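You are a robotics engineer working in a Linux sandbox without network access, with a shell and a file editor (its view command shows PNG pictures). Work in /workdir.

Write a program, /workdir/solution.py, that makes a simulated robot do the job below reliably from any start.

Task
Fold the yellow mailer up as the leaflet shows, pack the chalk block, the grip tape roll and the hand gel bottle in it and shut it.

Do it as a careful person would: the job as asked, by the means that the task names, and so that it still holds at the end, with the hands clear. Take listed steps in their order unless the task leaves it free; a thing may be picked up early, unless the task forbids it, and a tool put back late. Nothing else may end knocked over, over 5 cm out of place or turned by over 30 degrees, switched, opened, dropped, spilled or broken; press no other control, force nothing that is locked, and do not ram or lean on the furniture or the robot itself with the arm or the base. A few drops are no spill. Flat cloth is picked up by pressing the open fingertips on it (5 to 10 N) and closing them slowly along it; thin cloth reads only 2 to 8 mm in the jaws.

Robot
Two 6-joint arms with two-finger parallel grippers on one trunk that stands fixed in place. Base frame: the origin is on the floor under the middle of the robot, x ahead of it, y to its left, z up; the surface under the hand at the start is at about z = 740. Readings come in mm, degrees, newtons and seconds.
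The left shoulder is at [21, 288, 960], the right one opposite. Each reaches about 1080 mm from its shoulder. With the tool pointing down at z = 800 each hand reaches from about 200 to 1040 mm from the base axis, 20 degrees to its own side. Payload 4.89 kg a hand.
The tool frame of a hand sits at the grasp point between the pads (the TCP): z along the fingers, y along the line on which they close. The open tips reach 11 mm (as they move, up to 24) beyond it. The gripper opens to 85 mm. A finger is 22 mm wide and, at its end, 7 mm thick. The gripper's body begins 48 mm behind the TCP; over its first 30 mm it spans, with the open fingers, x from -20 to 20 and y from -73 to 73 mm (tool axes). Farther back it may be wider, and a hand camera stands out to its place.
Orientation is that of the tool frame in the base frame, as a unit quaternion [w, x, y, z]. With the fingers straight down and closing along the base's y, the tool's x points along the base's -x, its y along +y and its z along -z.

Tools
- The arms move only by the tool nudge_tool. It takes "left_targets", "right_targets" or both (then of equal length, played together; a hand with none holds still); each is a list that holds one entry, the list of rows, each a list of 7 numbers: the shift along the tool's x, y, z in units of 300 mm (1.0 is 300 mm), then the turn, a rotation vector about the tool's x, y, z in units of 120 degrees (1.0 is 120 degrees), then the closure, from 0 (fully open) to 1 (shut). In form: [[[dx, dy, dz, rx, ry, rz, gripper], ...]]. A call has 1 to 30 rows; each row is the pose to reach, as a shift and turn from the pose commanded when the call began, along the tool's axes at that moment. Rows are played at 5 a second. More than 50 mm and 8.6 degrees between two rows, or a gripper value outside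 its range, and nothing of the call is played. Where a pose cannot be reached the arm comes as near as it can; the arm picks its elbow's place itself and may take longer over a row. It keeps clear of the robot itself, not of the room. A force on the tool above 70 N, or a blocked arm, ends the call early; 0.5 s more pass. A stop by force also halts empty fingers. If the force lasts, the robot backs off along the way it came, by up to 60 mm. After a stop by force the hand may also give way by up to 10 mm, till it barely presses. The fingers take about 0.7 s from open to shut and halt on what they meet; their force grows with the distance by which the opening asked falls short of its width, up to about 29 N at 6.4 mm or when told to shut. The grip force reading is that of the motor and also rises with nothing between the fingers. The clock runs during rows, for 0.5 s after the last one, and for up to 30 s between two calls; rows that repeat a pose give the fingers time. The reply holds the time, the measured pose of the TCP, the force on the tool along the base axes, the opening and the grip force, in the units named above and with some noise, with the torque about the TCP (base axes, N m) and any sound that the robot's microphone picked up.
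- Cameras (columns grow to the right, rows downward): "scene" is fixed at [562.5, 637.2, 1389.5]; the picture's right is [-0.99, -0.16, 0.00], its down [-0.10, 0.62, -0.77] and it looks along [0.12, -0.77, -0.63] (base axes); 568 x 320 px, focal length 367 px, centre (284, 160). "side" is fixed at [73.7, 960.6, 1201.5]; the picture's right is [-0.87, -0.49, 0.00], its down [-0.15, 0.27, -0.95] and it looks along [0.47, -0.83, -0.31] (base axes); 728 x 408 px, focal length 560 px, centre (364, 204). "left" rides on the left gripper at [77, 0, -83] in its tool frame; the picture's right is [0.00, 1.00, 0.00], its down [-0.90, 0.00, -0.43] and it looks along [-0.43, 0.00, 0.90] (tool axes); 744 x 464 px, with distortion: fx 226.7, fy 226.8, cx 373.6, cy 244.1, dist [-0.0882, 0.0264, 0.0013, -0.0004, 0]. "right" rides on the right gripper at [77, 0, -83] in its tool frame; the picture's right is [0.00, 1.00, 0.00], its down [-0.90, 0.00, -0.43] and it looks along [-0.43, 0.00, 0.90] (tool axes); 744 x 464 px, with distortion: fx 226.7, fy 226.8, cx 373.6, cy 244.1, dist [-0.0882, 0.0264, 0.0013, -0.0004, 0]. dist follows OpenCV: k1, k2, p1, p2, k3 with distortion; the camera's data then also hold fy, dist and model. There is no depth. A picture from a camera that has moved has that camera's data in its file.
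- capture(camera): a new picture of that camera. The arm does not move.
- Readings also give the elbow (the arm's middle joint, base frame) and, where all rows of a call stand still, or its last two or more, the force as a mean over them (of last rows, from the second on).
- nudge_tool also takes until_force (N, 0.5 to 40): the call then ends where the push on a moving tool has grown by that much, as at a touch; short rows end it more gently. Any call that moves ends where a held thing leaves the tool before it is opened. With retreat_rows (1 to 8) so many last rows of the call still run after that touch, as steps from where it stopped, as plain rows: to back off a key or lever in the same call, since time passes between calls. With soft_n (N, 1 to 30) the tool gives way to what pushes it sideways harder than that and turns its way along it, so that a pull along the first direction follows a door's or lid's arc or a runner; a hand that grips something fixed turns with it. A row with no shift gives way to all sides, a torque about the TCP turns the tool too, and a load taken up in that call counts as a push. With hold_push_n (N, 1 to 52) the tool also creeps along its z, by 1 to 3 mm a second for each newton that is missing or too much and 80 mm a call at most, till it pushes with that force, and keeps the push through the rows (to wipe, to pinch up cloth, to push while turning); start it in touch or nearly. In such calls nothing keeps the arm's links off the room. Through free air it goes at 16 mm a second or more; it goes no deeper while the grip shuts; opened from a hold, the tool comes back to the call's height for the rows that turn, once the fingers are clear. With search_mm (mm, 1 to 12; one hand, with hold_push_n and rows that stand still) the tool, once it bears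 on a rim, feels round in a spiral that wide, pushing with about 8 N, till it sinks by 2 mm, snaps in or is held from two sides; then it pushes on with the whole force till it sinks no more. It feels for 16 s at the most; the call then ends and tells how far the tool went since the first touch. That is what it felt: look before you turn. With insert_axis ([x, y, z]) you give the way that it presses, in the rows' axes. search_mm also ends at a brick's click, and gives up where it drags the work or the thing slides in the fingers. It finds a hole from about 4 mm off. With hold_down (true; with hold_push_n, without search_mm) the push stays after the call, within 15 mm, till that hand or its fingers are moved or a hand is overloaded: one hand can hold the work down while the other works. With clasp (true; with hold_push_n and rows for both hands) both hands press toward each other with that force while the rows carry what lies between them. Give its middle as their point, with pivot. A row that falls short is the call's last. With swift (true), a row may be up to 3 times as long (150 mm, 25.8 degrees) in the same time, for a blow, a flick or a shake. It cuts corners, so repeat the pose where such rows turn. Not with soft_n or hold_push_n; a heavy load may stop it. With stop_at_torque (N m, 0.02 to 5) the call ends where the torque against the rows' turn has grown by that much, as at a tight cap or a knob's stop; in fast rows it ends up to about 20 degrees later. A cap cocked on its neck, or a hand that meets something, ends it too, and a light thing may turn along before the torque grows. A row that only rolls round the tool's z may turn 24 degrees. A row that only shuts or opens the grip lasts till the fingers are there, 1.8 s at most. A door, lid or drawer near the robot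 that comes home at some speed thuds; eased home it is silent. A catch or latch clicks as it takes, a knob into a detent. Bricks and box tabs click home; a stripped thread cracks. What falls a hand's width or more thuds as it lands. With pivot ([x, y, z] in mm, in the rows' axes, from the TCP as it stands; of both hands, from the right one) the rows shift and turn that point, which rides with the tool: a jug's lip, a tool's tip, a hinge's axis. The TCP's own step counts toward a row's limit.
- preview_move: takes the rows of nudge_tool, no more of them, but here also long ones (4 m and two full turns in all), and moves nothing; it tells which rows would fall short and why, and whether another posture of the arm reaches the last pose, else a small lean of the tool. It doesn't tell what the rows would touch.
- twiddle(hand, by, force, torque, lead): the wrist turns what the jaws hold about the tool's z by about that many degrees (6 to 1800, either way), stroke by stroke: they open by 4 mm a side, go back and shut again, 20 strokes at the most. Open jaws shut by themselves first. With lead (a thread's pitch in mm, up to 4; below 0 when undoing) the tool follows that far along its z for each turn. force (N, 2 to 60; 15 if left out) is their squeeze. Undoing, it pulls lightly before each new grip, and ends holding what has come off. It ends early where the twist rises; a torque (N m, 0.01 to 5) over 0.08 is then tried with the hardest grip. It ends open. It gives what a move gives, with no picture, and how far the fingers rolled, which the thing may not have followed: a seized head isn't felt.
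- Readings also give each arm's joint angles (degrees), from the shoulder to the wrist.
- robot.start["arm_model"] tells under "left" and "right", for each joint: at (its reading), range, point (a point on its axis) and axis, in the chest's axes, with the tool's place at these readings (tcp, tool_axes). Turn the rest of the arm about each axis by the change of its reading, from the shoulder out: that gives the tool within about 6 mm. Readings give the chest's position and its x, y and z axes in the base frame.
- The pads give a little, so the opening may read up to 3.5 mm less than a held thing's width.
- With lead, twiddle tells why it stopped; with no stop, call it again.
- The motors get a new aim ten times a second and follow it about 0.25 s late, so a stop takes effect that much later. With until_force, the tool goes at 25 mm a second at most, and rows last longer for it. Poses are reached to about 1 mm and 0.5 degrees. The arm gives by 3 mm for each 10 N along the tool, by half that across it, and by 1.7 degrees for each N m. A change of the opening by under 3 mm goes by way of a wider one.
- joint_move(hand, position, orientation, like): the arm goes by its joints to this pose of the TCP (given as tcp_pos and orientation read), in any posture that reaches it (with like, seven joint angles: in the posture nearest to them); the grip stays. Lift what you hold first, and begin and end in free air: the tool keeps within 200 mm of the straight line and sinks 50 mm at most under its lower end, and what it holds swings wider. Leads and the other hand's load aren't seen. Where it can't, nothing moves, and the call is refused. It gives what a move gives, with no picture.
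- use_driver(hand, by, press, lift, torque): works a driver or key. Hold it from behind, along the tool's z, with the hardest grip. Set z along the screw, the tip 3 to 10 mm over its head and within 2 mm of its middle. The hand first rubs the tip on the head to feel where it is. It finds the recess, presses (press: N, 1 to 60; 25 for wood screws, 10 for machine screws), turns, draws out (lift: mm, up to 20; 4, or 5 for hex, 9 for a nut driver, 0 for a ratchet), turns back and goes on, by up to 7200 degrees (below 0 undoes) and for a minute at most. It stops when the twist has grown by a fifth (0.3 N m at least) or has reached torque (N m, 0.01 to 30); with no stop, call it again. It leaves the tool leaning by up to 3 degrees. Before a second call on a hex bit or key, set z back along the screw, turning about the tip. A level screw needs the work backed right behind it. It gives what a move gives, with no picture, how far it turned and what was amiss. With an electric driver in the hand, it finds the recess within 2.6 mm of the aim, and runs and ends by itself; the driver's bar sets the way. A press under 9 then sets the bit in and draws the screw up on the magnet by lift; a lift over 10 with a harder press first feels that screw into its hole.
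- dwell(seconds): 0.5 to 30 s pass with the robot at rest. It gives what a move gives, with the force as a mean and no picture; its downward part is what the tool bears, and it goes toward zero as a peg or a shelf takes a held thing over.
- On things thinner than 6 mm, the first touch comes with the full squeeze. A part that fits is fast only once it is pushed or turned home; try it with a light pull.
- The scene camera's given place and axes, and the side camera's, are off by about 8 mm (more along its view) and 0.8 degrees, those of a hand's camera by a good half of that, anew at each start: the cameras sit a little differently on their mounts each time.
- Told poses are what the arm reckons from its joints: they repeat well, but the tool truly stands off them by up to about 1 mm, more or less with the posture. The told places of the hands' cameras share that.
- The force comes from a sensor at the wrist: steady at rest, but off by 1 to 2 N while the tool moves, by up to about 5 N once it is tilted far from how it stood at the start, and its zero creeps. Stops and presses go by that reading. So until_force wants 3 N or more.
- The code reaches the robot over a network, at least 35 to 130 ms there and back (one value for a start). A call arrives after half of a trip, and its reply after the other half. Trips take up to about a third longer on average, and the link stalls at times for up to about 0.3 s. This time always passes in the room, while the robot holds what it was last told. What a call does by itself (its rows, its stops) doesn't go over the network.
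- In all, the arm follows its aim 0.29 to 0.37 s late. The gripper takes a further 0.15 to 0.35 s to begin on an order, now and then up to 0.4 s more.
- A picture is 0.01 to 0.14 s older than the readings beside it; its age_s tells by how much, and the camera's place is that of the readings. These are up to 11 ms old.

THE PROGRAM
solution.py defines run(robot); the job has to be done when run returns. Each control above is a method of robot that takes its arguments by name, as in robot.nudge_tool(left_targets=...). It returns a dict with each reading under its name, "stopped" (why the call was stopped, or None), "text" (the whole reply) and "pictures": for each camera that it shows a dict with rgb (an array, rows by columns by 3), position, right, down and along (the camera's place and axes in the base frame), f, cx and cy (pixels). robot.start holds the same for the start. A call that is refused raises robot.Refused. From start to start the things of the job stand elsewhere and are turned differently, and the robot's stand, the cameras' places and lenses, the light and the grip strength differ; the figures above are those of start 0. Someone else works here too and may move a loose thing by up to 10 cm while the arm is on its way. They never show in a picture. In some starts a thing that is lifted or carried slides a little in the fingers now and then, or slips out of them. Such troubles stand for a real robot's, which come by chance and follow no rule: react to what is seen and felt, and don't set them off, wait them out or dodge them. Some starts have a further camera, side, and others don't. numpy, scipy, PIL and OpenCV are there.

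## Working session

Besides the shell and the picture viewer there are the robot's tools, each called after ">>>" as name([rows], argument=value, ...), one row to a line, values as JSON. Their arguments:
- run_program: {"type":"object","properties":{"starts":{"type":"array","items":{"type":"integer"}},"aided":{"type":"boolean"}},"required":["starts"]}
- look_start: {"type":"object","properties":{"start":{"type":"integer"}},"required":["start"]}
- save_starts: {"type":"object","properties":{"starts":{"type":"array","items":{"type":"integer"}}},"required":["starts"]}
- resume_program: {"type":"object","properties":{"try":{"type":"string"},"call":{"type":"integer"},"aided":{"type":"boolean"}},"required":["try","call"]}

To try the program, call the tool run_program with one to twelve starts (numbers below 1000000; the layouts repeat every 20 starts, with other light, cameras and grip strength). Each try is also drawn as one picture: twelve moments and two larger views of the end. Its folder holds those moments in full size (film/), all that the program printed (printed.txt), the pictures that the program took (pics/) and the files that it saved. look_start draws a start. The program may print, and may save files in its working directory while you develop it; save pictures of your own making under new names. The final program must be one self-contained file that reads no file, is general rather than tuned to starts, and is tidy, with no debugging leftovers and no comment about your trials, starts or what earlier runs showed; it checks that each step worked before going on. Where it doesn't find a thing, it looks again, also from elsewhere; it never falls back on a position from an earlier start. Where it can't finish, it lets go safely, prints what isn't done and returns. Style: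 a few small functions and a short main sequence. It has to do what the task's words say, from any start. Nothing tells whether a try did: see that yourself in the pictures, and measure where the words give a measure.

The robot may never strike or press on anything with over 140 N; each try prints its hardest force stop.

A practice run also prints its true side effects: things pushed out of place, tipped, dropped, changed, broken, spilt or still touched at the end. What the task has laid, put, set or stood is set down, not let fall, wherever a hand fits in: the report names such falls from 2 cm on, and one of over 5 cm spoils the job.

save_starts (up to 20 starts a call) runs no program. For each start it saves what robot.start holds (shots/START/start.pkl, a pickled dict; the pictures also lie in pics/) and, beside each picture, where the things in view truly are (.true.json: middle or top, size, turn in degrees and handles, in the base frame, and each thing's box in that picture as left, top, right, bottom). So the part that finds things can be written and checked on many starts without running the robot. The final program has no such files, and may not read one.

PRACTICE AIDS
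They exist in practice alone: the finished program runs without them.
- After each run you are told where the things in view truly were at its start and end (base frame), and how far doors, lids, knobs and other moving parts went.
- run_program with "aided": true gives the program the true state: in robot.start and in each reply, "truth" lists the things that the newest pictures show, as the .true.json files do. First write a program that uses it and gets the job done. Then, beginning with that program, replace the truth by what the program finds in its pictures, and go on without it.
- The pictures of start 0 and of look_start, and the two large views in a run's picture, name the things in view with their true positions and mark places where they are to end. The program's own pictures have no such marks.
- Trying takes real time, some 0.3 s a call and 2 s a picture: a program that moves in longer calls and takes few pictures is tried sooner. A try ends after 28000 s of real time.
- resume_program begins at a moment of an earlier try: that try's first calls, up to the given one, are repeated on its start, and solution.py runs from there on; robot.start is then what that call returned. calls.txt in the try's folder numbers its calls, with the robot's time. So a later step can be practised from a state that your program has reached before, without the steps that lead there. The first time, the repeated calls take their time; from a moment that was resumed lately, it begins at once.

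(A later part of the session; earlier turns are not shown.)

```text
truly, at the end (base frame, mm): yellow mailer middle [672.0, 60.0, 741.0], turned -91.0 degrees; chalk block middle [682.0, 70.0, 758.0], turned -1.0 degrees; yellow mailer inside top [676.0, 60.0, 743.0], turned -91.0 degrees; grip tape roll middle [670.0, 11.0, 755.0], turned 155.0 degrees; hand gel bottle middle [682.0, 117.0, 754.0], turned 1.0 degrees; yellow mailer right wall top middle [672.0, -35.0, 797.0], turned to 87.4 degrees (shut 90.0, open 0.0); yellow mailer left wall top middle [673.0, 155.0, 797.0], turned to 88.2 degrees (shut 90.0, open 0.0); yellow mailer right front ear middle [637.0, -35.0, 770.0], turned to 89.5 degrees (shut 90.0, open 0.0); yellow mailer left front ear middle [638.0, 155.0, 770.0], turned to 89.5 degrees (shut 90.0, open 0.0); yellow mailer right outer wall middle [671.0, -39.0, 769.0], turned to 89.5 degrees (shut 90.0, open 0.0); yellow mailer left outer wall middle [673.0, 159.0, 769.0], turned to 89.5 degrees (shut 90.0, open 0.0); yellow mailer right lid wing middle [674.0, -27.0, 775.0], turned to 88.8 degrees (shut 90.0, open 0.0); yellow mailer right inner wall middle [672.0, -31.0, 770.0], turned to 91.8 degrees (shut 90.0, open 0.0); yellow mailer left lid wing middle [675.0, 147.0, 775.0], turned to 88.8 degrees (shut 90.0, open 0.0); yellow mailer left inner wall middle [673.0, 151.0, 770.0], turned to 91.1 degrees (shut 90.0, open 0.0); yellow mailer right back ear middle [705.0, -35.0, 768.0], turned to 89.5 degrees (shut 90.0, open 0.0)
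truly, parts that move: yellow mailer left front ear turns from 90 (shut) to 0 (open) degrees: -0 at the start, -28.1 to 144.8 on the way, 89.5 at the end; yellow mailer left inner wall turns from 90 (shut) to 0 (open) degrees: 0 at the start, 0 to 104.7 on the way, 91.1 at the end; yellow mailer left wall top turns from 90 (shut) to 0 (open) degrees: 0 at the start, 0 to 98.5 on the way, 88.2 at the end; yellow mailer left outer wall turns from 90 (shut) to 0 (open) degrees: -0 at the start, -0 to 90.5 on the way, 89.5 at the end; yellow mailer left back ear turns from 90 (shut) to 0 (open) degrees: 0 at the start, -27.8 to 145.3 on the way, 89.5 at the end; yellow mailer front wall turns from 90 (shut) to 0 (open) degrees: 0 at the start, 0 to 146.9 on the way, 85.8 at the end; yellow mailer right outer wall turns from 90 (shut) to 0 (open) degrees: -0 at the start, -0.2 to 90.5 on the way, 89.5 at the end; yellow mailer right wall top turns from 90 (shut) to 0 (open) degrees: 0 at the start, 0 to 97.6 on the way, 87.4 at the end
The mailer is folded, packed and shut.

start 137: the program ran to its end; ended at 570 s after 263 calls; force stops 0; side effects: none; picture: runs/057_start137/film.png
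truly, at the start (base frame, mm): yellow mailer middle [732.0, 28.0, 741.0], turned -78.0 degrees; chalk block middle [670.0, -273.0, 755.0], turned -99.0 degrees; yellow mailer inside top [736.0, 29.0, 743.0], turned -78.0 degrees; grip tape roll middle [1002.0, -115.0, 752.0], turned 145.0 degrees; hand gel bottle middle [855.0, -244.0, 751.0], turned -176.0 degrees; vinyl hand weight middle [656.0, -440.0, 761.0], turned 0.0 degrees; yellow mailer left front ear middle [624.0, 129.0, 741.0], turned to -0.0 degrees (shut 90.0, open 0.0); yellow mailer left inner wall middle [693.0, 211.0, 741.0], turned to 0.0 degrees (shut 90.0, open 0.0); yellow mailer left wall top middle [700.0, 181.0, 741.0], turned to 0.0 degrees (shut 90.0, open 0.0); yellow mailer left outer wall middle [706.0, 151.0, 741.0], turned to -0.0 degrees (shut 90.0, open 0.0); yellow mailer front wall middle [647.0, 10.0, 741.0], turned to 0.0 degrees (shut 90.0, open 0.0); vinyl hand weight middle [744.0, -440.0, 764.0], turned 0.0 degrees; thumb nut middle [700.0, -554.0, 749.0], turned -90.0 degrees; yellow mailer left back ear middle [790.0, 164.0, 741.0], turned to 0.0 degrees (shut 90.0, open 0.0); yellow mailer right front ear middle [673.0, -108.0, 741.0], turned to -0.0 degrees (shut 90.0, open 0.0); vinyl hand weight middle [832.0, -440.0, 761.0], turned 0.0 degrees
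truly, at the end (base frame, mm): yellow mailer middle [673.0, 18.0, 741.0], turned -90.0 degrees; chalk block middle [682.0, 28.0, 758.0], turned 180.0 degrees; yellow mailer inside top [677.0, 18.0, 743.0], turned -90.0 degrees; grip tape roll middle [671.0, -32.0, 755.0], turned -142.0 degrees; hand gel bottle middle [683.0, 75.0, 754.0], turned 179.0 degrees; yellow mailer right wall top middle [673.0, -77.0, 797.0], turned to 85.5 degrees (shut 90.0, open 0.0); yellow mailer left wall top middle [673.0, 113.0, 797.0], turned to 87.1 degrees (shut 90.0, open 0.0); yellow mailer right front ear middle [638.0, -77.0, 770.0], turned to 89.5 degrees (shut 90.0, open 0.0); yellow mailer left front ear middle [638.0, 113.0, 770.0], turned to 89.5 degrees (shut 90.0, open 0.0); yellow mailer right outer wall middle [673.0, -81.0, 769.0], turned to 89.5 degrees (shut 90.0, open 0.0); yellow mailer left outer wall middle [673.0, 116.0, 769.0], turned to 89.5 degrees (shut 90.0, open 0.0); yellow mailer right lid wing middle [675.0, -69.0, 776.0], turned to 89.3 degrees (shut 90.0, open 0.0); yellow mailer right inner wall middle [673.0, -74.0, 770.0], turned to 93.8 degrees (shut 90.0, open 0.0); yellow mailer left lid wing middle [676.0, 105.0, 776.0], turned to 89.7 degrees (shut 90.0, open 0.0); yellow mailer left inner wall middle [673.0, 109.0, 770.0], turned to 92.2 degrees (shut 90.0, open 0.0); yellow mailer right back ear middle [707.0, -77.0, 769.0], turned to 89.5 degrees (shut 90.0, open 0.0)
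truly, parts that move: yellow mailer left front ear turns from 90 (shut) to 0 (open) degrees: -0 at the start, -27.9 to 145.5 on the way, 89.5 at the end; yellow mailer left inner wall turns from 90 (shut) to 0 (open) degrees: 0 at the start, 0 to 109.3 on the way, 92.2 at the end; yellow mailer left wall top turns from 90 (shut) to 0 (open) degrees: 0 at the start, 0 to 98 on the way, 87.1 at the end; yellow mailer left outer wall turns from 90 (shut) to 0 (open) degrees: -0 at the start, -0 to 90.5 on the way, 89.5 at the end; yellow mailer front wall turns from 90 (shut) to 0 (open) degrees: 0 at the start, -0.1 to 146.6 on the way, 85.7 at the end; yellow mailer left back ear turns from 90 (shut) to 0 (open) degrees: 0 at the start, -27.9 to 146 on the way, 89.5 at the end; yellow mailer right front ear turns from 90 (shut) to 0 (open) degrees: -0 at the start, -27.9 to 146.3 on the way, 89.5 at the end; yellow mailer right outer wall turns from 90 (shut) to 0 (open) degrees: -0 at the start, -0.2 to 90.5 on the way, 89.5 at the end
The mailer is folded, packed and shut.

start 143: the program ran to its end; ended at 655 s after 294 calls; force stops 0; side effects: none; picture: runs/057_start143/film.png
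truly, at the start (base frame, mm): yellow mailer middle [790.0, 155.0, 741.0], turned 63.0 degrees; chalk block middle [579.0, -207.0, 755.0], turned 131.0 degrees; yellow mailer inside top [786.0, 157.0, 743.0], turned 63.0 degrees; grip tape roll middle [814.0, -116.0, 752.0], turned -34.0 degrees; hand gel bottle middle [682.0, -106.0, 751.0], turned -77.0 degrees; vinyl hand weight middle [556.0, -340.0, 761.0], turned 0.0 degrees; vinyl hand weight middle [644.0, -340.0, 764.0], turned 0.0 degrees; vinyl hand weight middle [732.0, -340.0, 761.0], turned 0.0 degrees; yellow mailer tuck flap middle [564.0, 270.0, 741.0], turned to -0.0 degrees (shut 90.0, open 0.0); thumb nut middle [600.0, -454.0, 749.0], turned -90.0 degrees; yellow mailer lid middle [637.0, 233.0, 741.0], turned to -0.0 degrees (shut 90.0, open 0.0); thumb nut middle [688.0, -454.0, 749.0], turned -90.0 degrees; yellow mailer left lid wing middle [587.0, 138.0, 741.0], turned to 0.0 degrees (shut 90.0, open 0.0); yellow mailer right lid wing middle [684.0, 329.0, 741.0], turned to 0.0 degrees (shut 90.0, open 0.0); yellow mailer back wall middle [712.0, 195.0, 741.0], turned to -0.0 degrees (shut 90.0, open 0.0); vinyl hand weight middle [820.0, -340.0, 764.0], turned 0.0 degrees
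truly, at the end (base frame, mm): yellow mailer middle [568.0, 137.0, 741.0], turned -91.0 degrees; chalk block middle [578.0, 146.0, 758.0], turned 178.0 degrees; yellow mailer inside top [572.0, 137.0, 743.0], turned -91.0 degrees; grip tape roll middle [565.0, 85.0, 755.0], turned 37.0 degrees; hand gel bottle middle [582.0, 194.0, 754.0], turned 177.0 degrees; yellow mailer left wall top middle [570.0, 232.0, 797.0], turned to 88.3 degrees (shut 90.0, open 0.0); yellow mailer right wall top middle [566.0, 42.0, 797.0], turned to 87.3 degrees (shut 90.0, open 0.0); yellow mailer left front ear middle [535.0, 233.0, 770.0], turned to 89.5 degrees (shut 90.0, open 0.0); yellow mailer right front ear middle [530.0, 43.0, 770.0], turned to 89.5 degrees (shut 90.0, open 0.0); yellow mailer left outer wall middle [570.0, 235.0, 769.0], turned to 89.5 degrees (shut 90.0, open 0.0); yellow mailer right outer wall middle [566.0, 38.0, 769.0], turned to 89.5 degrees (shut 90.0, open 0.0); yellow mailer left lid wing middle [571.0, 224.0, 776.0], turned to 89.0 degrees (shut 90.0, open 0.0); yellow mailer left inner wall middle [570.0, 228.0, 770.0], turned to 90.9 degrees (shut 90.0, open 0.0); yellow mailer right lid wing middle [567.0, 50.0, 776.0], turned to 89.2 degrees (shut 90.0, open 0.0); yellow mailer right inner wall middle [566.0, 46.0, 770.0], turned to 91.9 degrees (shut 90.0, open 0.0); yellow mailer left back ear middle [603.0, 231.0, 768.0], turned to 89.5 degrees (shut 90.0, open 0.0)
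truly, parts that move: yellow mailer tuck flap turns from 90 (shut) to 0 (open) degrees: -0 at the start, -0 to 109.5 on the way, 87.6 at the end; yellow mailer lid turns from 90 (shut) to 0 (open) degrees: -0 at the start, -4.9 to 91.4 on the way, 91.4 at the end; yellow mailer left lid wing turns from 90 (shut) to 0 (open) degrees: 0 at the start, 0 to 155.9 on the way, 89 at the end; yellow mailer right lid wing turns from 90 (shut) to 0 (open) degrees: 0 at the start, -5.9 to 156 on the way, 89.2 at the end; yellow mailer back wall turns from 90 (shut) to 0 (open) degrees: -0 at the start, -0.5 to 147.4 on the way, 89.4 at the end; yellow mailer left outer wall turns from 90 (shut) to 0 (open) degrees: -0 at the start, -0 to 90.5 on the way, 89.5 at the end; yellow mailer right back ear turns from 90 (shut) to 0 (open) degrees: 0 at the start, -27.5 to 144.1 on the way, 89.5 at the end; yellow mailer left wall top turns from 90 (shut) to 0 (open) degrees: 0 at the start, 0 to 97.3 on the way, 88.3 at the end
The mailer is folded, packed and shut.

start 146: the program ran to its end; ended at 617 s after 285 calls; force stops 0; side effects: none; picture: runs/057_start146/film.png
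truly, at the start (base frame, mm): yellow mailer middle [828.0, 114.0, 741.0], turned 48.0 degrees; chalk block middle [656.0, -95.0, 755.0], turned 155.0 degrees; yellow mailer inside top [825.0, 117.0, 743.0], turned 48.0 degrees; grip tape roll middle [812.0, -188.0, 752.0], turned 163.0 degrees; hand gel bottle middle [639.0, -203.0, 751.0], turned 40.0 degrees; vinyl hand weight middle [606.0, -340.0, 761.0], turned 0.0 degrees; vinyl hand weight middle [694.0, -340.0, 764.0], turned 0.0 degrees; vinyl hand weight middle [782.0, -340.0, 761.0], turned 0.0 degrees; thumb nut middle [650.0, -454.0, 749.0], turned -90.0 degrees; yellow mailer left lid wing middle [628.0, 151.0, 741.0], turned to 0.0 degrees (shut 90.0, open 0.0); thumb nut middle [738.0, -454.0, 749.0], turned -90.0 degrees; yellow mailer tuck flap middle [642.0, 284.0, 741.0], turned to -0.0 degrees (shut 90.0, open 0.0); yellow mailer left back ear middle [684.0, 82.0, 741.0], turned to 0.0 degrees (shut 90.0, open 0.0); vinyl hand weight middle [870.0, -340.0, 764.0], turned 0.0 degrees; yellow mailer lid middle [702.0, 230.0, 741.0], turned to -0.0 degrees (shut 90.0, open 0.0); yellow mailer left inner wall middle [702.0, -24.0, 741.0], turned to 0.0 degrees (shut 90.0, open 0.0)
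truly, at the end (base frame, mm): yellow mailer middle [621.0, 156.0, 741.0], turned -91.0 degrees; chalk block middle [633.0, 164.0, 758.0], turned 179.0 degrees; yellow mailer inside top [625.0, 156.0, 743.0], turned -91.0 degrees; grip tape roll middle [619.0, 103.0, 755.0], turned -126.0 degrees; hand gel bottle middle [633.0, 211.0, 754.0], turned 0.0 degrees; yellow mailer right wall top middle [619.0, 61.0, 797.0], turned to 85.6 degrees (shut 90.0, open 0.0); yellow mailer left wall top middle [623.0, 251.0, 797.0], turned to 87.9 degrees (shut 90.0, open 0.0); yellow mailer right front ear middle [584.0, 61.0, 770.0], turned to 89.5 degrees (shut 90.0, open 0.0); yellow mailer left front ear middle [588.0, 252.0, 770.0], turned to 89.5 degrees (shut 90.0, open 0.0); yellow mailer right outer wall middle [619.0, 57.0, 769.0], turned to 89.5 degrees (shut 90.0, open 0.0); yellow mailer left outer wall middle [624.0, 254.0, 769.0], turned to 89.5 degrees (shut 90.0, open 0.0); yellow mailer right lid wing middle [621.0, 69.0, 776.0], turned to 89.8 degrees (shut 90.0, open 0.0); yellow mailer right inner wall middle [619.0, 64.0, 770.0], turned to 93.6 degrees (shut 90.0, open 0.0); yellow mailer left lid wing middle [625.0, 243.0, 776.0], turned to 89.5 degrees (shut 90.0, open 0.0); yellow mailer left inner wall middle [623.0, 247.0, 770.0], turned to 91.4 degrees (shut 90.0, open 0.0); yellow mailer right back ear middle [653.0, 60.0, 768.0], turned to 89.5 degrees (shut 90.0, open 0.0)
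truly, parts that move: yellow mailer left lid wing turns from 90 (shut) to 0 (open) degrees: 0 at the start, -0.1 to 157.2 on the way, 89.5 at the end; yellow mailer tuck flap turns from 90 (shut) to 0 (open) degrees: -0 at the start, -0 to 111.6 on the way, 86.7 at the end; yellow mailer left back ear turns from 90 (shut) to 0 (open) degrees: 0 at the start, -27.8 to 145.7 on the way, 89.5 at the end; yellow mailer lid turns from 90 (shut) to 0 (open) degrees: -0 at the start, -5.2 to 92.2 on the way, 92.2 at the end; yellow mailer left inner wall turns from 90 (shut) to 0 (open) degrees: 0 at the start, 0 to 108.7 on the way, 91.4 at the end; yellow mailer right lid wing turns from 90 (shut) to 0 (open) degrees: 0 at the start, -7 to 156.9 on the way, 89.8 at the end; yellow mailer left outer wall turns from 90 (shut) to 0 (open) degrees: -0 at the start, -0 to 90.5 on the way, 89.5 at the end; yellow mailer left front ear turns from 90 (shut) to 0 (open) degrees: -0 at the start, -27.9 to 146.2 on the way, 89.5 at the end
The mailer is folded, packed and shut.

start 147: the program ran to its end; ended at 626 s after 285 calls; force stops 0; side effects: none; picture: runs/057_start147/film.png
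truly, at the start (base frame, mm): yellow mailer middle [773.0, 244.0, 741.0], turned -67.0 degrees; chalk block middle [679.0, -102.0, 755.0], turned -19.0 degrees; yellow mailer inside top [776.0, 245.0, 743.0], turned -67.0 degrees; grip tape roll middle [877.0, -147.0, 752.0], turned -88.0 degrees; hand gel bottle middle [858.0, -49.0, 751.0], turned 30.0 degrees; yellow mailer left front ear middle [646.0, 321.0, 741.0], turned to -0.0 degrees (shut 90.0, open 0.0); yellow mailer left outer wall middle [723.0, 359.0, 741.0], turned to -0.0 degrees (shut 90.0, open 0.0); yellow mailer left wall top middle [710.0, 388.0, 741.0], turned to 0.0 degrees (shut 90.0, open 0.0); vinyl hand weight middle [606.0, -290.0, 761.0], turned 0.0 degrees; yellow mailer front wall middle [694.0, 209.0, 741.0], turned to 0.0 degrees (shut 90.0, open 0.0); yellow mailer left inner wall middle [698.0, 415.0, 741.0], turned to 0.0 degrees (shut 90.0, open 0.0); vinyl hand weight middle [694.0, -290.0, 764.0], turned 0.0 degrees; yellow mailer left back ear middle [803.0, 389.0, 741.0], turned to 0.0 degrees (shut 90.0, open 0.0); yellow mailer back wall middle [852.0, 278.0, 741.0], turned to -0.0 degrees (shut 90.0, open 0.0); yellow mailer right front ear middle [743.0, 99.0, 741.0], turned to -0.0 degrees (shut 90.0, open 0.0); thumb nut middle [650.0, -404.0, 749.0], turned -90.0 degrees
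truly, at the end (base frame, mm): yellow mailer middle [624.0, 159.0, 741.0], turned -91.0 degrees; chalk block middle [632.0, 168.0, 758.0], turned -1.0 degrees; yellow mailer inside top [628.0, 159.0, 743.0], turned -91.0 degrees; grip tape roll middle [621.0, 110.0, 755.0], turned 28.0 degrees; hand gel bottle middle [633.0, 216.0, 754.0], turned 1.0 degrees; yellow mailer left wall top middle [625.0, 255.0, 797.0], turned to 87.2 degrees (shut 90.0, open 0.0); yellow mailer right wall top middle [623.0, 64.0, 797.0], turned to 85.2 degrees (shut 90.0, open 0.0); yellow mailer left front ear middle [590.0, 255.0, 770.0], turned to 89.5 degrees (shut 90.0, open 0.0); yellow mailer right front ear middle [588.0, 65.0, 770.0], turned to 89.5 degrees (shut 90.0, open 0.0); yellow mailer left outer wall middle [625.0, 258.0, 769.0], turned to 89.5 degrees (shut 90.0, open 0.0); yellow mailer right outer wall middle [623.0, 61.0, 769.0], turned to 89.5 degrees (shut 90.0, open 0.0); yellow mailer left lid wing middle [626.0, 247.0, 776.0], turned to 88.8 degrees (shut 90.0, open 0.0); yellow mailer right lid wing middle [625.0, 72.0, 776.0], turned to 88.8 degrees (shut 90.0, open 0.0); yellow mailer left inner wall middle [625.0, 251.0, 770.0], turned to 92.0 degrees (shut 90.0, open 0.0); yellow mailer right inner wall middle [623.0, 68.0, 770.0], turned to 94.0 degrees (shut 90.0, open 0.0); yellow mailer left back ear middle [658.0, 254.0, 768.0], turned to 89.5 degrees (shut 90.0, open 0.0)
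truly, parts that move: yellow mailer left front ear turns from 90 (shut) to 0 (open) degrees: -0 at the start, -27.9 to 145.4 on the way, 89.5 at the end; yellow mailer left outer wall turns from 90 (shut) to 0 (open) degrees: -0 at the start, -0 to 90.5 on the way, 89.5 at the end; yellow mailer left wall top turns from 90 (shut) to 0 (open) degrees: 0 at the start, 0 to 97.7 on the way, 87.2 at the end; yellow mailer front wall turns from 90 (shut) to 0 (open) degrees: 0 at the start, 0 to 146.8 on the way, 85.6 at the end; yellow mailer left inner wall turns from 90 (shut) to 0 (open) degrees: 0 at the start, 0 to 109.4 on the way, 92 at the end; yellow mailer left back ear turns from 90 (shut) to 0 (open) degrees: 0 at the start, -30.5 to 145.9 on the way, 89.5 at the end; yellow mailer back wall turns from 90 (shut) to 0 (open) degrees: -0 at the start, -0.3 to 148.7 on the way, 88.4 at the end; yellow mailer right front ear turns from 90 (shut) to 0 (open) degrees: -0 at the start, -27.9 to 144 on the way, 89.5 at the end
The mailer is folded, packed and shut.

start 165: the program ran to its end; ended at 611 s after 271 calls; force stops 0; side effects: none; picture: runs/057_start165/film.png
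truly, at the start (base frame, mm): yellow mailer middle [736.0, 240.0, 741.0], turned -84.0 degrees; chalk block middle [644.0, -88.0, 755.0], turned -65.0 degrees; yellow mailer inside top [740.0, 240.0, 743.0], turned -84.0 degrees; grip tape roll middle [768.0, -119.0, 752.0], turned -16.0 degrees; hand gel bottle middle [888.0, 3.0, 751.0], turned -40.0 degrees; vinyl hand weight middle [606.0, -290.0, 761.0], turned 0.0 degrees; vinyl hand weight middle [694.0, -290.0, 764.0], turned 0.0 degrees; yellow mailer left front ear middle [639.0, 352.0, 741.0], turned to -0.0 degrees (shut 90.0, open 0.0); yellow mailer left wall top middle [721.0, 396.0, 741.0], turned to 0.0 degrees (shut 90.0, open 0.0); yellow mailer left inner wall middle [718.0, 426.0, 741.0], turned to 0.0 degrees (shut 90.0, open 0.0); yellow mailer left outer wall middle [724.0, 365.0, 741.0], turned to -0.0 degrees (shut 90.0, open 0.0); vinyl hand weight middle [782.0, -290.0, 761.0], turned 0.0 degrees; yellow mailer front wall middle [650.0, 232.0, 741.0], turned to 0.0 degrees (shut 90.0, open 0.0); thumb nut middle [650.0, -404.0, 749.0], turned -90.0 degrees; yellow mailer left back ear middle [809.0, 369.0, 741.0], turned to 0.0 degrees (shut 90.0, open 0.0); thumb nut middle [738.0, -404.0, 749.0], turned -90.0 degrees
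truly, at the end (base frame, mm): yellow mailer middle [624.0, 177.0, 741.0], turned -90.0 degrees; chalk block middle [633.0, 187.0, 758.0], turned -180.0 degrees; yellow mailer inside top [628.0, 177.0, 743.0], turned -90.0 degrees; grip tape roll middle [622.0, 126.0, 755.0], turned 50.0 degrees; hand gel bottle middle [632.0, 232.0, 754.0], turned 0.0 degrees; yellow mailer right wall top middle [624.0, 82.0, 797.0], turned to 85.0 degrees (shut 90.0, open 0.0); yellow mailer left wall top middle [624.0, 272.0, 797.0], turned to 86.6 degrees (shut 90.0, open 0.0); yellow mailer right front ear middle [589.0, 82.0, 770.0], turned to 89.5 degrees (shut 90.0, open 0.0); yellow mailer left front ear middle [589.0, 272.0, 770.0], turned to 89.5 degrees (shut 90.0, open 0.0); yellow mailer right outer wall middle [624.0, 79.0, 769.0], turned to 89.5 degrees (shut 90.0, open 0.0); yellow mailer left outer wall middle [624.0, 276.0, 769.0], turned to 89.5 degrees (shut 90.0, open 0.0); yellow mailer right lid wing middle [626.0, 90.0, 777.0], turned to 88.9 degrees (shut 90.0, open 0.0); yellow mailer right inner wall middle [624.0, 86.0, 770.0], turned to 94.2 degrees (shut 90.0, open 0.0); yellow mailer left lid wing middle [627.0, 264.0, 777.0], turned to 89.8 degrees (shut 90.0, open 0.0); yellow mailer left inner wall middle [624.0, 269.0, 770.0], turned to 92.7 degrees (shut 90.0, open 0.0); yellow mailer right back ear middle [658.0, 82.0, 769.0], turned to 89.5 degrees (shut 90.0, open 0.0)
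truly, parts that move: yellow mailer left front ear turns from 90 (shut) to 0 (open) degrees: -0 at the start, -27.7 to 144.7 on the way, 89.5 at the end; yellow mailer left wall top turns from 90 (shut) to 0 (open) degrees: 0 at the start, 0 to 98.4 on the way, 86.6 at the end; yellow mailer left inner wall turns from 90 (shut) to 0 (open) degrees: 0 at the start, 0 to 109.3 on the way, 92.7 at the end; yellow mailer left outer wall turns from 90 (shut) to 0 (open) degrees: -0 at the start, -0 to 90.5 on the way, 89.5 at the end; yellow mailer front wall turns from 90 (shut) to 0 (open) degrees: 0 at the start, -0.1 to 146.1 on the way, 85.8 at the end; yellow mailer left back ear turns from 90 (shut) to 0 (open) degrees: 0 at the start, -27.9 to 145.8 on the way, 89.5 at the end; yellow mailer right outer wall turns from 90 (shut) to 0 (open) degrees: -0 at the start, -0.2 to 90.5 on the way, 89.5 at the end; yellow mailer right wall top turns from 90 (shut) to 0 (open) degrees: 0 at the start, 0 to 97.8 on the way, 85 at the end
The mailer is folded, packed and shut.

start 167: the program ran to its end; ended at 631 s after 276 calls; force stops 0; side effects: none; picture: runs/057_start167/film.png
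truly, at the start (base frame, mm): yellow mailer middle [773.0, 244.0, 741.0], turned -67.0 degrees; chalk block middle [679.0, -102.0, 755.0], turned -19.0 degrees; yellow mailer inside top [776.0, 245.0, 743.0], turned -67.0 degrees; grip tape roll middle [877.0, -147.0, 752.0], turned -88.0 degrees; hand gel bottle middle [858.0, -49.0, 751.0], turned 30.0 degrees; vinyl hand weight middle [606.0, -290.0, 761.0], turned 0.0 degrees; vinyl hand weight middle [694.0, -290.0, 764.0], turned 0.0 degrees; yellow mailer left front ear middle [646.0, 321.0, 741.0], turned to -0.0 degrees (shut 90.0, open 0.0); yellow mailer left outer wall middle [723.0, 359.0, 741.0], turned to -0.0 degrees (shut 90.0, open 0.0); yellow mailer left wall top middle [710.0, 388.0, 741.0], turned to 0.0 degrees (shut 90.0, open 0.0); vinyl hand weight middle [782.0, -290.0, 761.0], turned 0.0 degrees; yellow mailer left inner wall middle [698.0, 415.0, 741.0], turned to 0.0 degrees (shut 90.0, open 0.0); yellow mailer front wall middle [694.0, 209.0, 741.0], turned to 0.0 degrees (shut 90.0, open 0.0); yellow mailer left back ear middle [803.0, 389.0, 741.0], turned to 0.0 degrees (shut 90.0, open 0.0); yellow mailer back wall middle [852.0, 278.0, 741.0], turned to -0.0 degrees (shut 90.0, open 0.0); thumb nut middle [650.0, -404.0, 749.0], turned -90.0 degrees
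truly, at the end (base frame, mm): yellow mailer middle [630.0, 160.0, 741.0], turned -90.0 degrees; chalk block middle [639.0, 171.0, 758.0], turned 0.0 degrees; yellow mailer inside top [634.0, 160.0, 743.0], turned -90.0 degrees; grip tape roll middle [627.0, 110.0, 755.0], turned -16.0 degrees; hand gel bottle middle [637.0, 220.0, 754.0], turned 1.0 degrees; yellow mailer right wall top middle [630.0, 65.0, 797.0], turned to 85.1 degrees (shut 90.0, open 0.0); yellow mailer left wall top middle [630.0, 256.0, 797.0], turned to 87.8 degrees (shut 90.0, open 0.0); yellow mailer right front ear middle [595.0, 65.0, 770.0], turned to 89.5 degrees (shut 90.0, open 0.0); yellow mailer left front ear middle [595.0, 255.0, 770.0], turned to 89.5 degrees (shut 90.0, open 0.0); yellow mailer right outer wall middle [630.0, 62.0, 769.0], turned to 89.5 degrees (shut 90.0, open 0.0); yellow mailer left outer wall middle [630.0, 259.0, 769.0], turned to 89.5 degrees (shut 90.0, open 0.0); yellow mailer right lid wing middle [630.0, 73.0, 775.0], turned to 89.8 degrees (shut 90.0, open 0.0); yellow mailer right inner wall middle [630.0, 69.0, 770.0], turned to 94.1 degrees (shut 90.0, open 0.0); yellow mailer left lid wing middle [630.0, 247.0, 775.0], turned to 89.7 degrees (shut 90.0, open 0.0); yellow mailer left inner wall middle [630.0, 252.0, 770.0], turned to 91.4 degrees (shut 90.0, open 0.0); yellow mailer right back ear middle [663.0, 65.0, 768.0], turned to 89.5 degrees (shut 90.0, open 0.0)
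truly, parts that move: yellow mailer left front ear turns from 90 (shut) to 0 (open) degrees: -0 at the start, -29 to 145.6 on the way, 89.5 at the end; yellow mailer left outer wall turns from 90 (shut) to 0 (open) degrees: -0 at the start, -0 to 90.5 on the way, 89.5 at the end; yellow mailer left wall top turns from 90 (shut) to 0 (open) degrees: 0 at the start, 0 to 97.6 on the way, 87.8 at the end; yellow mailer left inner wall turns from 90 (shut) to 0 (open) degrees: 0 at the start, 0 to 101.2 on the way, 91.4 at the end; yellow mailer front wall turns from 90 (shut) to 0 (open) degrees: 0 at the start, -0.1 to 147.1 on the way, 85.7 at the end; yellow mailer left back ear turns from 90 (shut) to 0 (open) degrees: 0 at the start, -27.8 to 147.4 on the way, 89.5 at the end; yellow mailer back wall turns from 90 (shut) to 0 (open) degrees: -0 at the start, -0.5 to 147.8 on the way, 90.2 at the end; yellow mailer right outer wall turns from 90 (shut) to 0 (open) degrees: -0 at the start, -0.2 to 90.5 on the way, 89.5 at the end
The mailer is folded, packed and shut.
```

```bash
cd /workdir; cmp solution.py runs/057_start105/solution.py && echo same; rm -f tmp/c/*; for r in runs/057_start*; do cp $(ls $r/pics/*_right.png | tail -1) tmp/c/${r##*start}.png; done; ./sheet 'tmp/c/*.png' 4 400 380 150 700 380; ls runs/057_start105; for r in runs/057_start*; do echo $r $(wc -l < $r/calls.txt); cat $r/printed.txt; done
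```

```text
same
calls.txt
film
film.png
pics
printed.txt
solution.py
runs/057_start105 270
The mailer is folded, packed and shut.
runs/057_start121 274
The mailer is folded, packed and shut.
runs/057_start124 263
The mailer is folded, packed and shut.
runs/057_start127 282
The mailer is folded, packed and shut.
runs/057_start130 263
The mailer is folded, packed and shut.
runs/057_start132 268
The mailer is folded, packed and shut.
runs/057_start137 263
The mailer is folded, packed and shut.
runs/057_start143 294
The mailer is folded, packed and shut.
runs/057_start146 285
The mailer is folded, packed and shut.
runs/057_start147 285
The mailer is folded, packed and shut.
runs/057_start165 271
The mailer is folded, packed and shut.
runs/057_start167 276
The mailer is folded, packed and shut.
```

View /workdir/tmp/sheet.png

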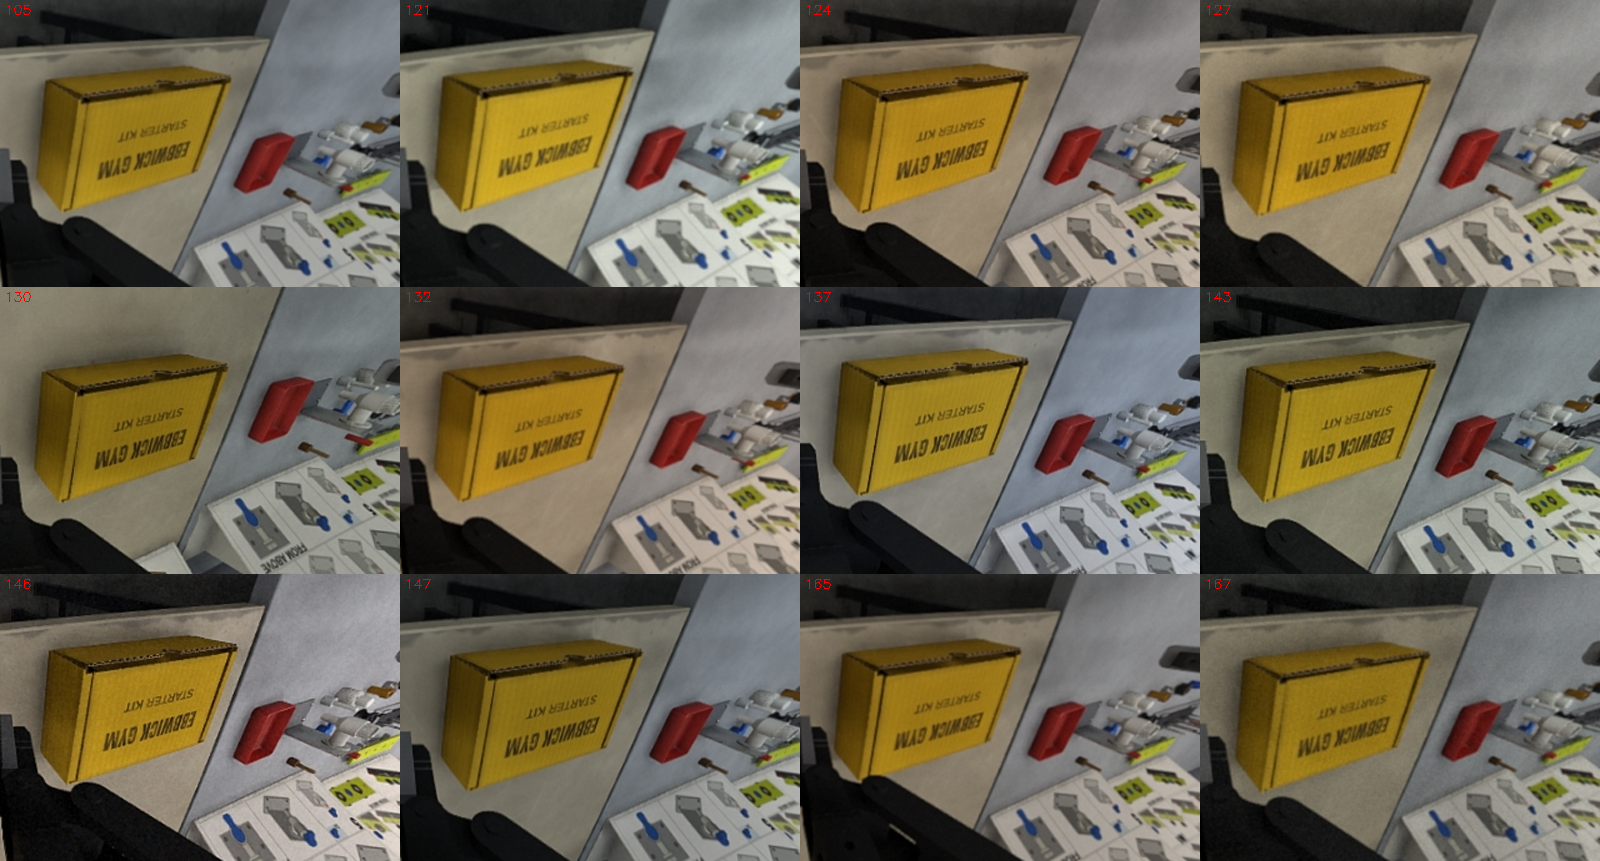

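```bash
cd /workdir; head -c 1500 runs/057_start143/calls.txt; echo; for r in runs/057_start*; do echo $r; grep -i -c -E "left the|slip|thud|leaves" $r/calls.txt; done; cat pack.py | head -330
```

```text
1 0.1 s capture
2 0.2 s capture
3 4.1 s nudge_tool
4 4.2 s capture
5 4.2 s capture
6 7.0 s nudge_tool
7 7.0 s capture
8 7.1 s capture
9 9.7 s nudge_tool
10 9.8 s capture
11 9.9 s capture
12 12.8 s nudge_tool
13 12.8 s capture
14 13.6 s capture
15 13.7 s capture
16 17.5 s nudge_tool
17 17.6 s capture
18 17.7 s capture
19 24.4 s nudge_tool
20 30.5 s nudge_tool
21 32.1 s nudge_tool
22 35.8 s nudge_tool
23 35.8 s capture
24 35.9 s capture
25 40.7 s nudge_tool
26 40.8 s capture
27 40.9 s capture
28 47.6 s nudge_tool
29 54.3 s nudge_tool
30 57.0 s nudge_tool
31 58.5 s nudge_tool
32 60.4 s nudge_tool
33 60.5 s capture
34 60.6 s capture
35 63.6 s nudge_tool
36 63.6 s capture
37 63.7 s capture
38 66.1 s nudge_tool
39 67.6 s nudge_tool
40 69.5 s nudge_tool
41 69.5 s capture
42 69.6 s capture
43 73.5 s nudge_tool
44 75.4 s nudge_tool
45 77.1 s nudge_tool
46 78.2 s nudge_tool
47 80.3 s nudge_tool
48 82.6 s nudge_tool
49 84.0 s nudge_tool
50 90.7 s nudge_tool
51 96.2 s nudge_tool
52 98.8 s nudge_tool
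53 100.1 s nudge_tool
54 102.2 s nudge_tool
55 104.5 s nudge_tool
56 105.8 s nudge_tool
57 108.5 s nudge_tool
58 115.3 s nudge_tool
59 119.2 s nudge_tool
60 122.1 s nudge_tool
61 125.4 s nudge_tool
62 126.9 s nudge_tool
63 139.4 s dwell
64 142.3 s nudge_tool
65 145.0 s nudge_tool
66 148.1 s nudge_tool
67 149.8 s nudge_tool
68 151.7 s nudge_tool
69 151.8 s capture
70 151.8 s capture
71 157.2 s nudge_tool
72 159.1 s nudge_tool
73 159.1 s capture
74 159.2 s capture
75 161.8 s nudge_tool
76 164.1
runs/057_start105
0
runs/057_start121
0
runs/057_start124
0
runs/057_start127
0
runs/057_start130
0
runs/057_start132
0
runs/057_start137
0
runs/057_start143
0
runs/057_start146
0
runs/057_start147
0
runs/057_start165
0
runs/057_start167
0


# ---------------------------------------------------------------- packing
GATE = 255.0        # this far beside the box's middle, the hand passes the upright lid and its wings
GRIP_HEIGHT = 4.0   # of the finger ends on an item
# turn of the jaws in the box, X and Y at which the item is set down, X to which it is then pushed
PACKING = {'hand gel bottle': (0, -28, 7, -57), 'chalk block': (0, 14, 7, -9), 'grip tape roll': (90, 49, -3, 49)}


def room(box, place):
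    """How far a place on the table is from the open box and its wings."""
    return np.linalg.norm(np.maximum(np.abs(box.local([*place[:2], TABLE])[:2] - [0, 12]) - [132, 74], 0))


def is_inside(box, place):
    return (np.abs(box.local([*place[:2], TABLE])[:2]) < [90, WALL_Y]).all()


def is_low(item):
    return item[5] < HEIGHT - 10


def is_packed(box, name, item):
    _, _, y, x = PACKING[name]
    straight = item[3] == item[4] or abs(wrap(item[2] - box.yaw - 90, 180)) < 8
    return is_low(item) and straight and (np.abs(box.local([*item[:2], TABLE])[:2] - [x, y]) < [7, 11]).all()


def packing_place(box, edges, items):
    """A place on the table for the open box, in easy reach of both hands and with room round the items outside it."""
    def cost(goal):
        way = np.vstack([Frame(*p).point(grid((-100, 101), (-62, 63), -TABLE, 25)) for p in places_along([box.place, goal], 20)])
        margins = [(room(Frame(*goal), item) - 120, distance(way, item).min() - 20) for item in items.values() if not is_inside(box, item)]
        stretch = max(0.0, np.linalg.norm(goal[:2] - SHOULDER['right']) - 885)
        return abs(goal[1] - 20) + abs(goal[0] - 560) / 2 + np.sum(np.minimum(margins, 0) ** 2) + 3 * stretch ** 2

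    return Frame(*min((np.array([x, y, -90]) for x in np.arange(max(edges[0] + 80, 540), edges[0] + 240, 20)
                       for y in np.arange(-20, edges[1] - 190, 20)), key=cost))


def find_box(arms, box, *hands):
    """Finds the folded box by the foot of its walls; the given hands go beside it for that."""
    for _ in range(3):
        arms.move({hand: [lifted(arms.pose[hand], 130), box.pose(hand, 200, -70, 130, out=20)] for hand in hands}, still=2)
        views = arms.look(*HANDS)
        place, agreed = fit_outline(views, FOOT, box.place)
        seen(place, agreed)
        if len(agreed) > 0.6 * len(FOOT[0]):
            return Frame(*place)
        box = Frame(*search_near(views, FOOT, box.place))
    raise Failed('the box is not where it was left')


def round_lid(box, start, end):
    """Waypoints from one pose of the right hand to another, beside the upright lid unless they are close together."""
    corners = [shifted(pose, *(box.axes @ [max(0.0, GATE - box.local(pose[:3])[0]), 0, 0])) for pose in (start, end)]
    return [start, end] if np.linalg.norm(start[:2] - end[:2]) < 80 else [start, *corners, end]


def grasp_pose(box, name, item, z, play):
    """The right hand across the item with that much play, its camera toward its shoulder."""
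    x, y, yaw, length, width, _ = item
    away = item[:2] - SHOULDER['right']
    roll = box.yaw + 90 + PACKING[name][0] if is_inside(box, item) else np.degrees(np.arctan2(away[1], away[0]))
    if length != width:
        roll += wrap(yaw - roll, 180)
    return resting(upright('right', x, y, z, roll, width + play, reach=900))


def lay_flat(arms, box, name, items):
    """Tips an item that stands too tall for the box to the side where there is room."""
    def clearance(way):
        spot = np.r_[item[:2], TABLE] + 45 * way
        walls = 90 - abs(box.local(spot)[0]) if is_inside(box, item) else room(box, spot)
        return min(50, walls, *(distance(spot, items[other]) for other in items if other != name)) + way[1]

    def finger(tilt, gap=0.0):
        ahead, up = (turn(z=-tilt) @ [-width, height - 14, 0])[:2]
        return shifted(opened(grasp_pose(box, name, item, up + tilt / 7, 0), 0), *((ahead + width / 2 - 8 - gap) * way))

    item = items[name]
    width, height = item[4:]
    way = max((turn(z=item[2])[:, 1] * s for s in (-1, 1)), key=clearance)
    arms.move({'right': [lifted(finger(0, 14), 75)] * 4 + [finger(0, 14)]}, mm=20)
    arms.move({'right': [*map(finger, range(0, 51, 5)), lifted(finger(50), 75)]}, mm=5)


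def holds(arms, item):
    return abs(arms.reply['right_grip_width'] - item[4] + 1) < 3.5


def grip(arms, box, name, item):
    """Goes down round the item, shuts the fingers and lifts it a little; tells whether it is held."""
    floor, play = (CARD, 9) if is_inside(box, item) else (0, 14)
    arms.touch('right', [grasp_pose(box, name, item, z, play) for z in (48, floor + GRIP_HEIGHT)], 10)
    low = arms.pose['right']
    if low[2] > TABLE + floor + item[5] - 8:
        return False
    tight = opened(low, low[6] - play - 7)
    arms.move({'right': [tight] * 5 + [shifted(tight, z=6)]}, still=1)
    note('gripped', 'right')
    if holds(arms, item):
        return True
    arms.move({'right': [low]}, still=4)
    return False


def put_in(arms, box, name, item):
    """Carries the held item round the lid, sets it down in the box and pushes it to its place."""
    def inside(x, z, gap, pitch=0.0):
        return box.pose('right', x, y - np.interp(z, [40, 80], [0, 9]), z, out=-pitch * sind(spin), back=pitch * cosd(spin), roll=spin, gap=gap)

    (spin, x, y, goal), width, held = PACKING[name], item[4], lifted(arms.pose['right'], 85)
    pitch = held[3:5] @ [-sind(held[5]), cosd(held[5])]
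    if not is_inside(box, held):
        arms.move({'right': round_lid(box, held, inside(GATE, 85, held[6], pitch))})
        box, held = find_box(arms, box, 'left'), arms.pose['right']
    arms.move({'right': [held, inside(x, 85, held[6], pitch)]}, still=1)
    note('over', 'right')
    if holds(arms, item):
        arms.move({'right': [inside(x, 36, held[6], pitch)]}, mm=25)
        arms.touch('right', [inside(x, GRIP_HEIGHT - 1, held[6], pitch)], 4)
        note('down', 'right')
    if holds(arms, item):
        free = opened(arms.pose['right'], width + 6)
        arms.move({'right': [free] * 5 + [lifted(free, 75)]}, mm=20)
        if goal != x:
            start, end = x + width / 2 + 21, goal + width / 2 + 12.5
            arms.move({'right': [inside(start, 70, 0)] * 4 + [inside(start, 40, 0)]}, mm=20)
            if not arms.touch('right', [inside(start, 8, 0)], 6):
                arms.move({'right': [inside(end, 8, 0), inside(end, 8, 0), inside(end + 6, 10, 0)]}, mm=6)
    arms.move({'right': [lifted(arms.pose['right'], 100), box.pose('right', 0, 3, 100, gap=85)]}, still=4)
    return box


def pack(arms, box, items, edges):
    """Packs the items in turn; whatever is not seen in its place afterwards is found and gripped anew."""
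    for _ in range(24):
        name = next((name for name in items if not is_packed(box, name, items[name])), None)
        if name is None:
            return box
        if room(box, items[name]) < 70 and not is_inside(box, items[name]):
            before, box = box, find_box(arms, drag_box(arms, box, packing_place(box, edges, items), 'left'), 'left')
            for item in items.values():
                item[:3] += (box.place - before.place) * is_inside(before, item)
        over = grasp_pose(box, name, items[name], 62, 22)
        arms.move({'right': round_lid(box, lifted(arms.pose['right'], 110), lifted(over, 110)) + [over]}, still=2)
        item = items[name] = find_item(arms, name, edges, arms.look('right'))
        print('item', name, item.round(1), G_item(name))
        if np.abs(grasp_pose(box, name, item, 62, 22) - arms.pose['right']).max() > 8:
            continue
        if not is_low(item):
            lay_flat(arms, box, name, items)
        elif grip(arms, box, name, item):
            box = put_in(arms, box, name, item)
            views = arms.look('right')
            for other in [other for other in items if other == name or is_inside(box, items[other])]:
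                items[other] = find_item(arms, other, edges, views)
                print('lies', other, box.local([*items[other][:2], TABLE]).round(1), items[other].round(1), G_item(other))
        keep(items=items)
    raise Failed('the things do not all lie in their places in the box')
```

```bash
cd /workdir; cat main.py; ls runs/057_start143/pics | grep png | tr '\n' ' '; echo; ls runs/057_start124/pics | grep png | tr '\n' ' '
```

```text
# ---------------------------------------------------------------- the job
def withdraw(arms):
    """Sets down or lets go of whatever the hands hold and takes them clear."""
    for hand in HANDS:
        width = arms.reply[hand + '_grip_width']
        if width > arms.pose[hand][6] + 2:
            if width > 30:
                arms.touch(hand, [shifted(arms.pose[hand], z=TABLE + 3 - arms.pose[hand][2])], 4)
            arms.move({hand: [opened(arms.pose[hand], min(width + 12, 85))]}, still=4)
    for hand in HANDS:
        let_go(arms, hand, 240)


def run(robot):
    arms, undone = begin(robot), ['folded', 'packed', 'shut']
    try:
        edges, views = survey(arms), []
        items = {name: find_item(arms, name, edges, views) for name in PACKING}
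        keep(edges=edges, items=items)
        box = fold_box(arms, place_blank(arms, items, edges), edges)
        undone.remove('folded')
        box = find_box(arms, drag_box(arms, box, packing_place(box, edges, items), 'left'), *HANDS)
        box = pack(arms, box, items, edges)
        undone.remove('packed')
        shut_box(arms, find_box(arms, box, *HANDS))
        print('The mailer is folded, packed and shut.')
        note('end')
    except (Failed, robot.Refused) as reason:
        print(f'Not done: the mailer is not {", not ".join(undone)}; {reason}.')
        note('failed', 'left', 'right'); snap('left', 'right', 'scene')
        with contextlib.suppress(Failed, robot.Refused):
            withdraw(arms)
000_left.png 000_right.png 000_scene.png 000_side.png 001_left.png 002_right.png 004_left.png 005_right.png 008_left.png 009_right.png 011_left.png 012_right.png 015_right.png 016_left.png 017_right.png 019_left.png 020_right.png 028_left.png 029_right.png 031_left.png 033_right.png 042_left.png 043_right.png 045_left.png 046_right.png 051_left.png 052_right.png 089_left.png 090_right.png 094_left.png 095_right.png 106_left.png 107_right.png 117_right.png 120_left.png 121_right.png 127_left.png 128_right.png 138_left.png 141_left.png 142_right.png 148_left.png 149_right.png 156_left.png 157_right.png 176_left.png 177_right.png 186_left.png 187_right.png 189_left.png 190_right.png 215_left.png 216_right.png 219_right.png 224_left.png 225_right.png 235_right.png 237_right.png 242_left.png 243_right.png 252_right.png 254_right.png 266_right.png 268_right.png 274_left.png 275_right.png 281_right.png 283_left.png 284_right.png 292_right.png 301_left.png 307_right.png 336_left.png 337_right.png 338_left.png 339_right.png 
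000_left.png 000_right.png 000_scene.png 000_side.png 001_left.png 002_right.png 004_left.png 005_right.png 008_left.png 009_right.png 011_left.png 012_right.png 015_right.png 016_left.png 017_right.png 019_left.png 020_right.png 026_left.png 027_right.png 065_left.png 066_right.png 070_left.png 071_right.png 083_left.png 084_right.png 094_right.png 098_left.png 099_right.png 104_left.png 105_right.png 115_left.png 119_left.png 120_right.png 125_left.png 126_right.png 133_left.png 134_right.png 157_left.png 158_right.png 167_left.png 168_right.png 193_left.png 194_right.png 197_right.png 202_left.png 203_right.png 213_right.png 215_right.png 221_left.png 222_right.png 231_right.png 234_right.png 239_left.png 240_right.png 247_right.png 249_left.png 250_right.png 257_right.png 266_left.png 273_right.png 302_left.png 303_right.png 304_left.png 305_right.png 
```

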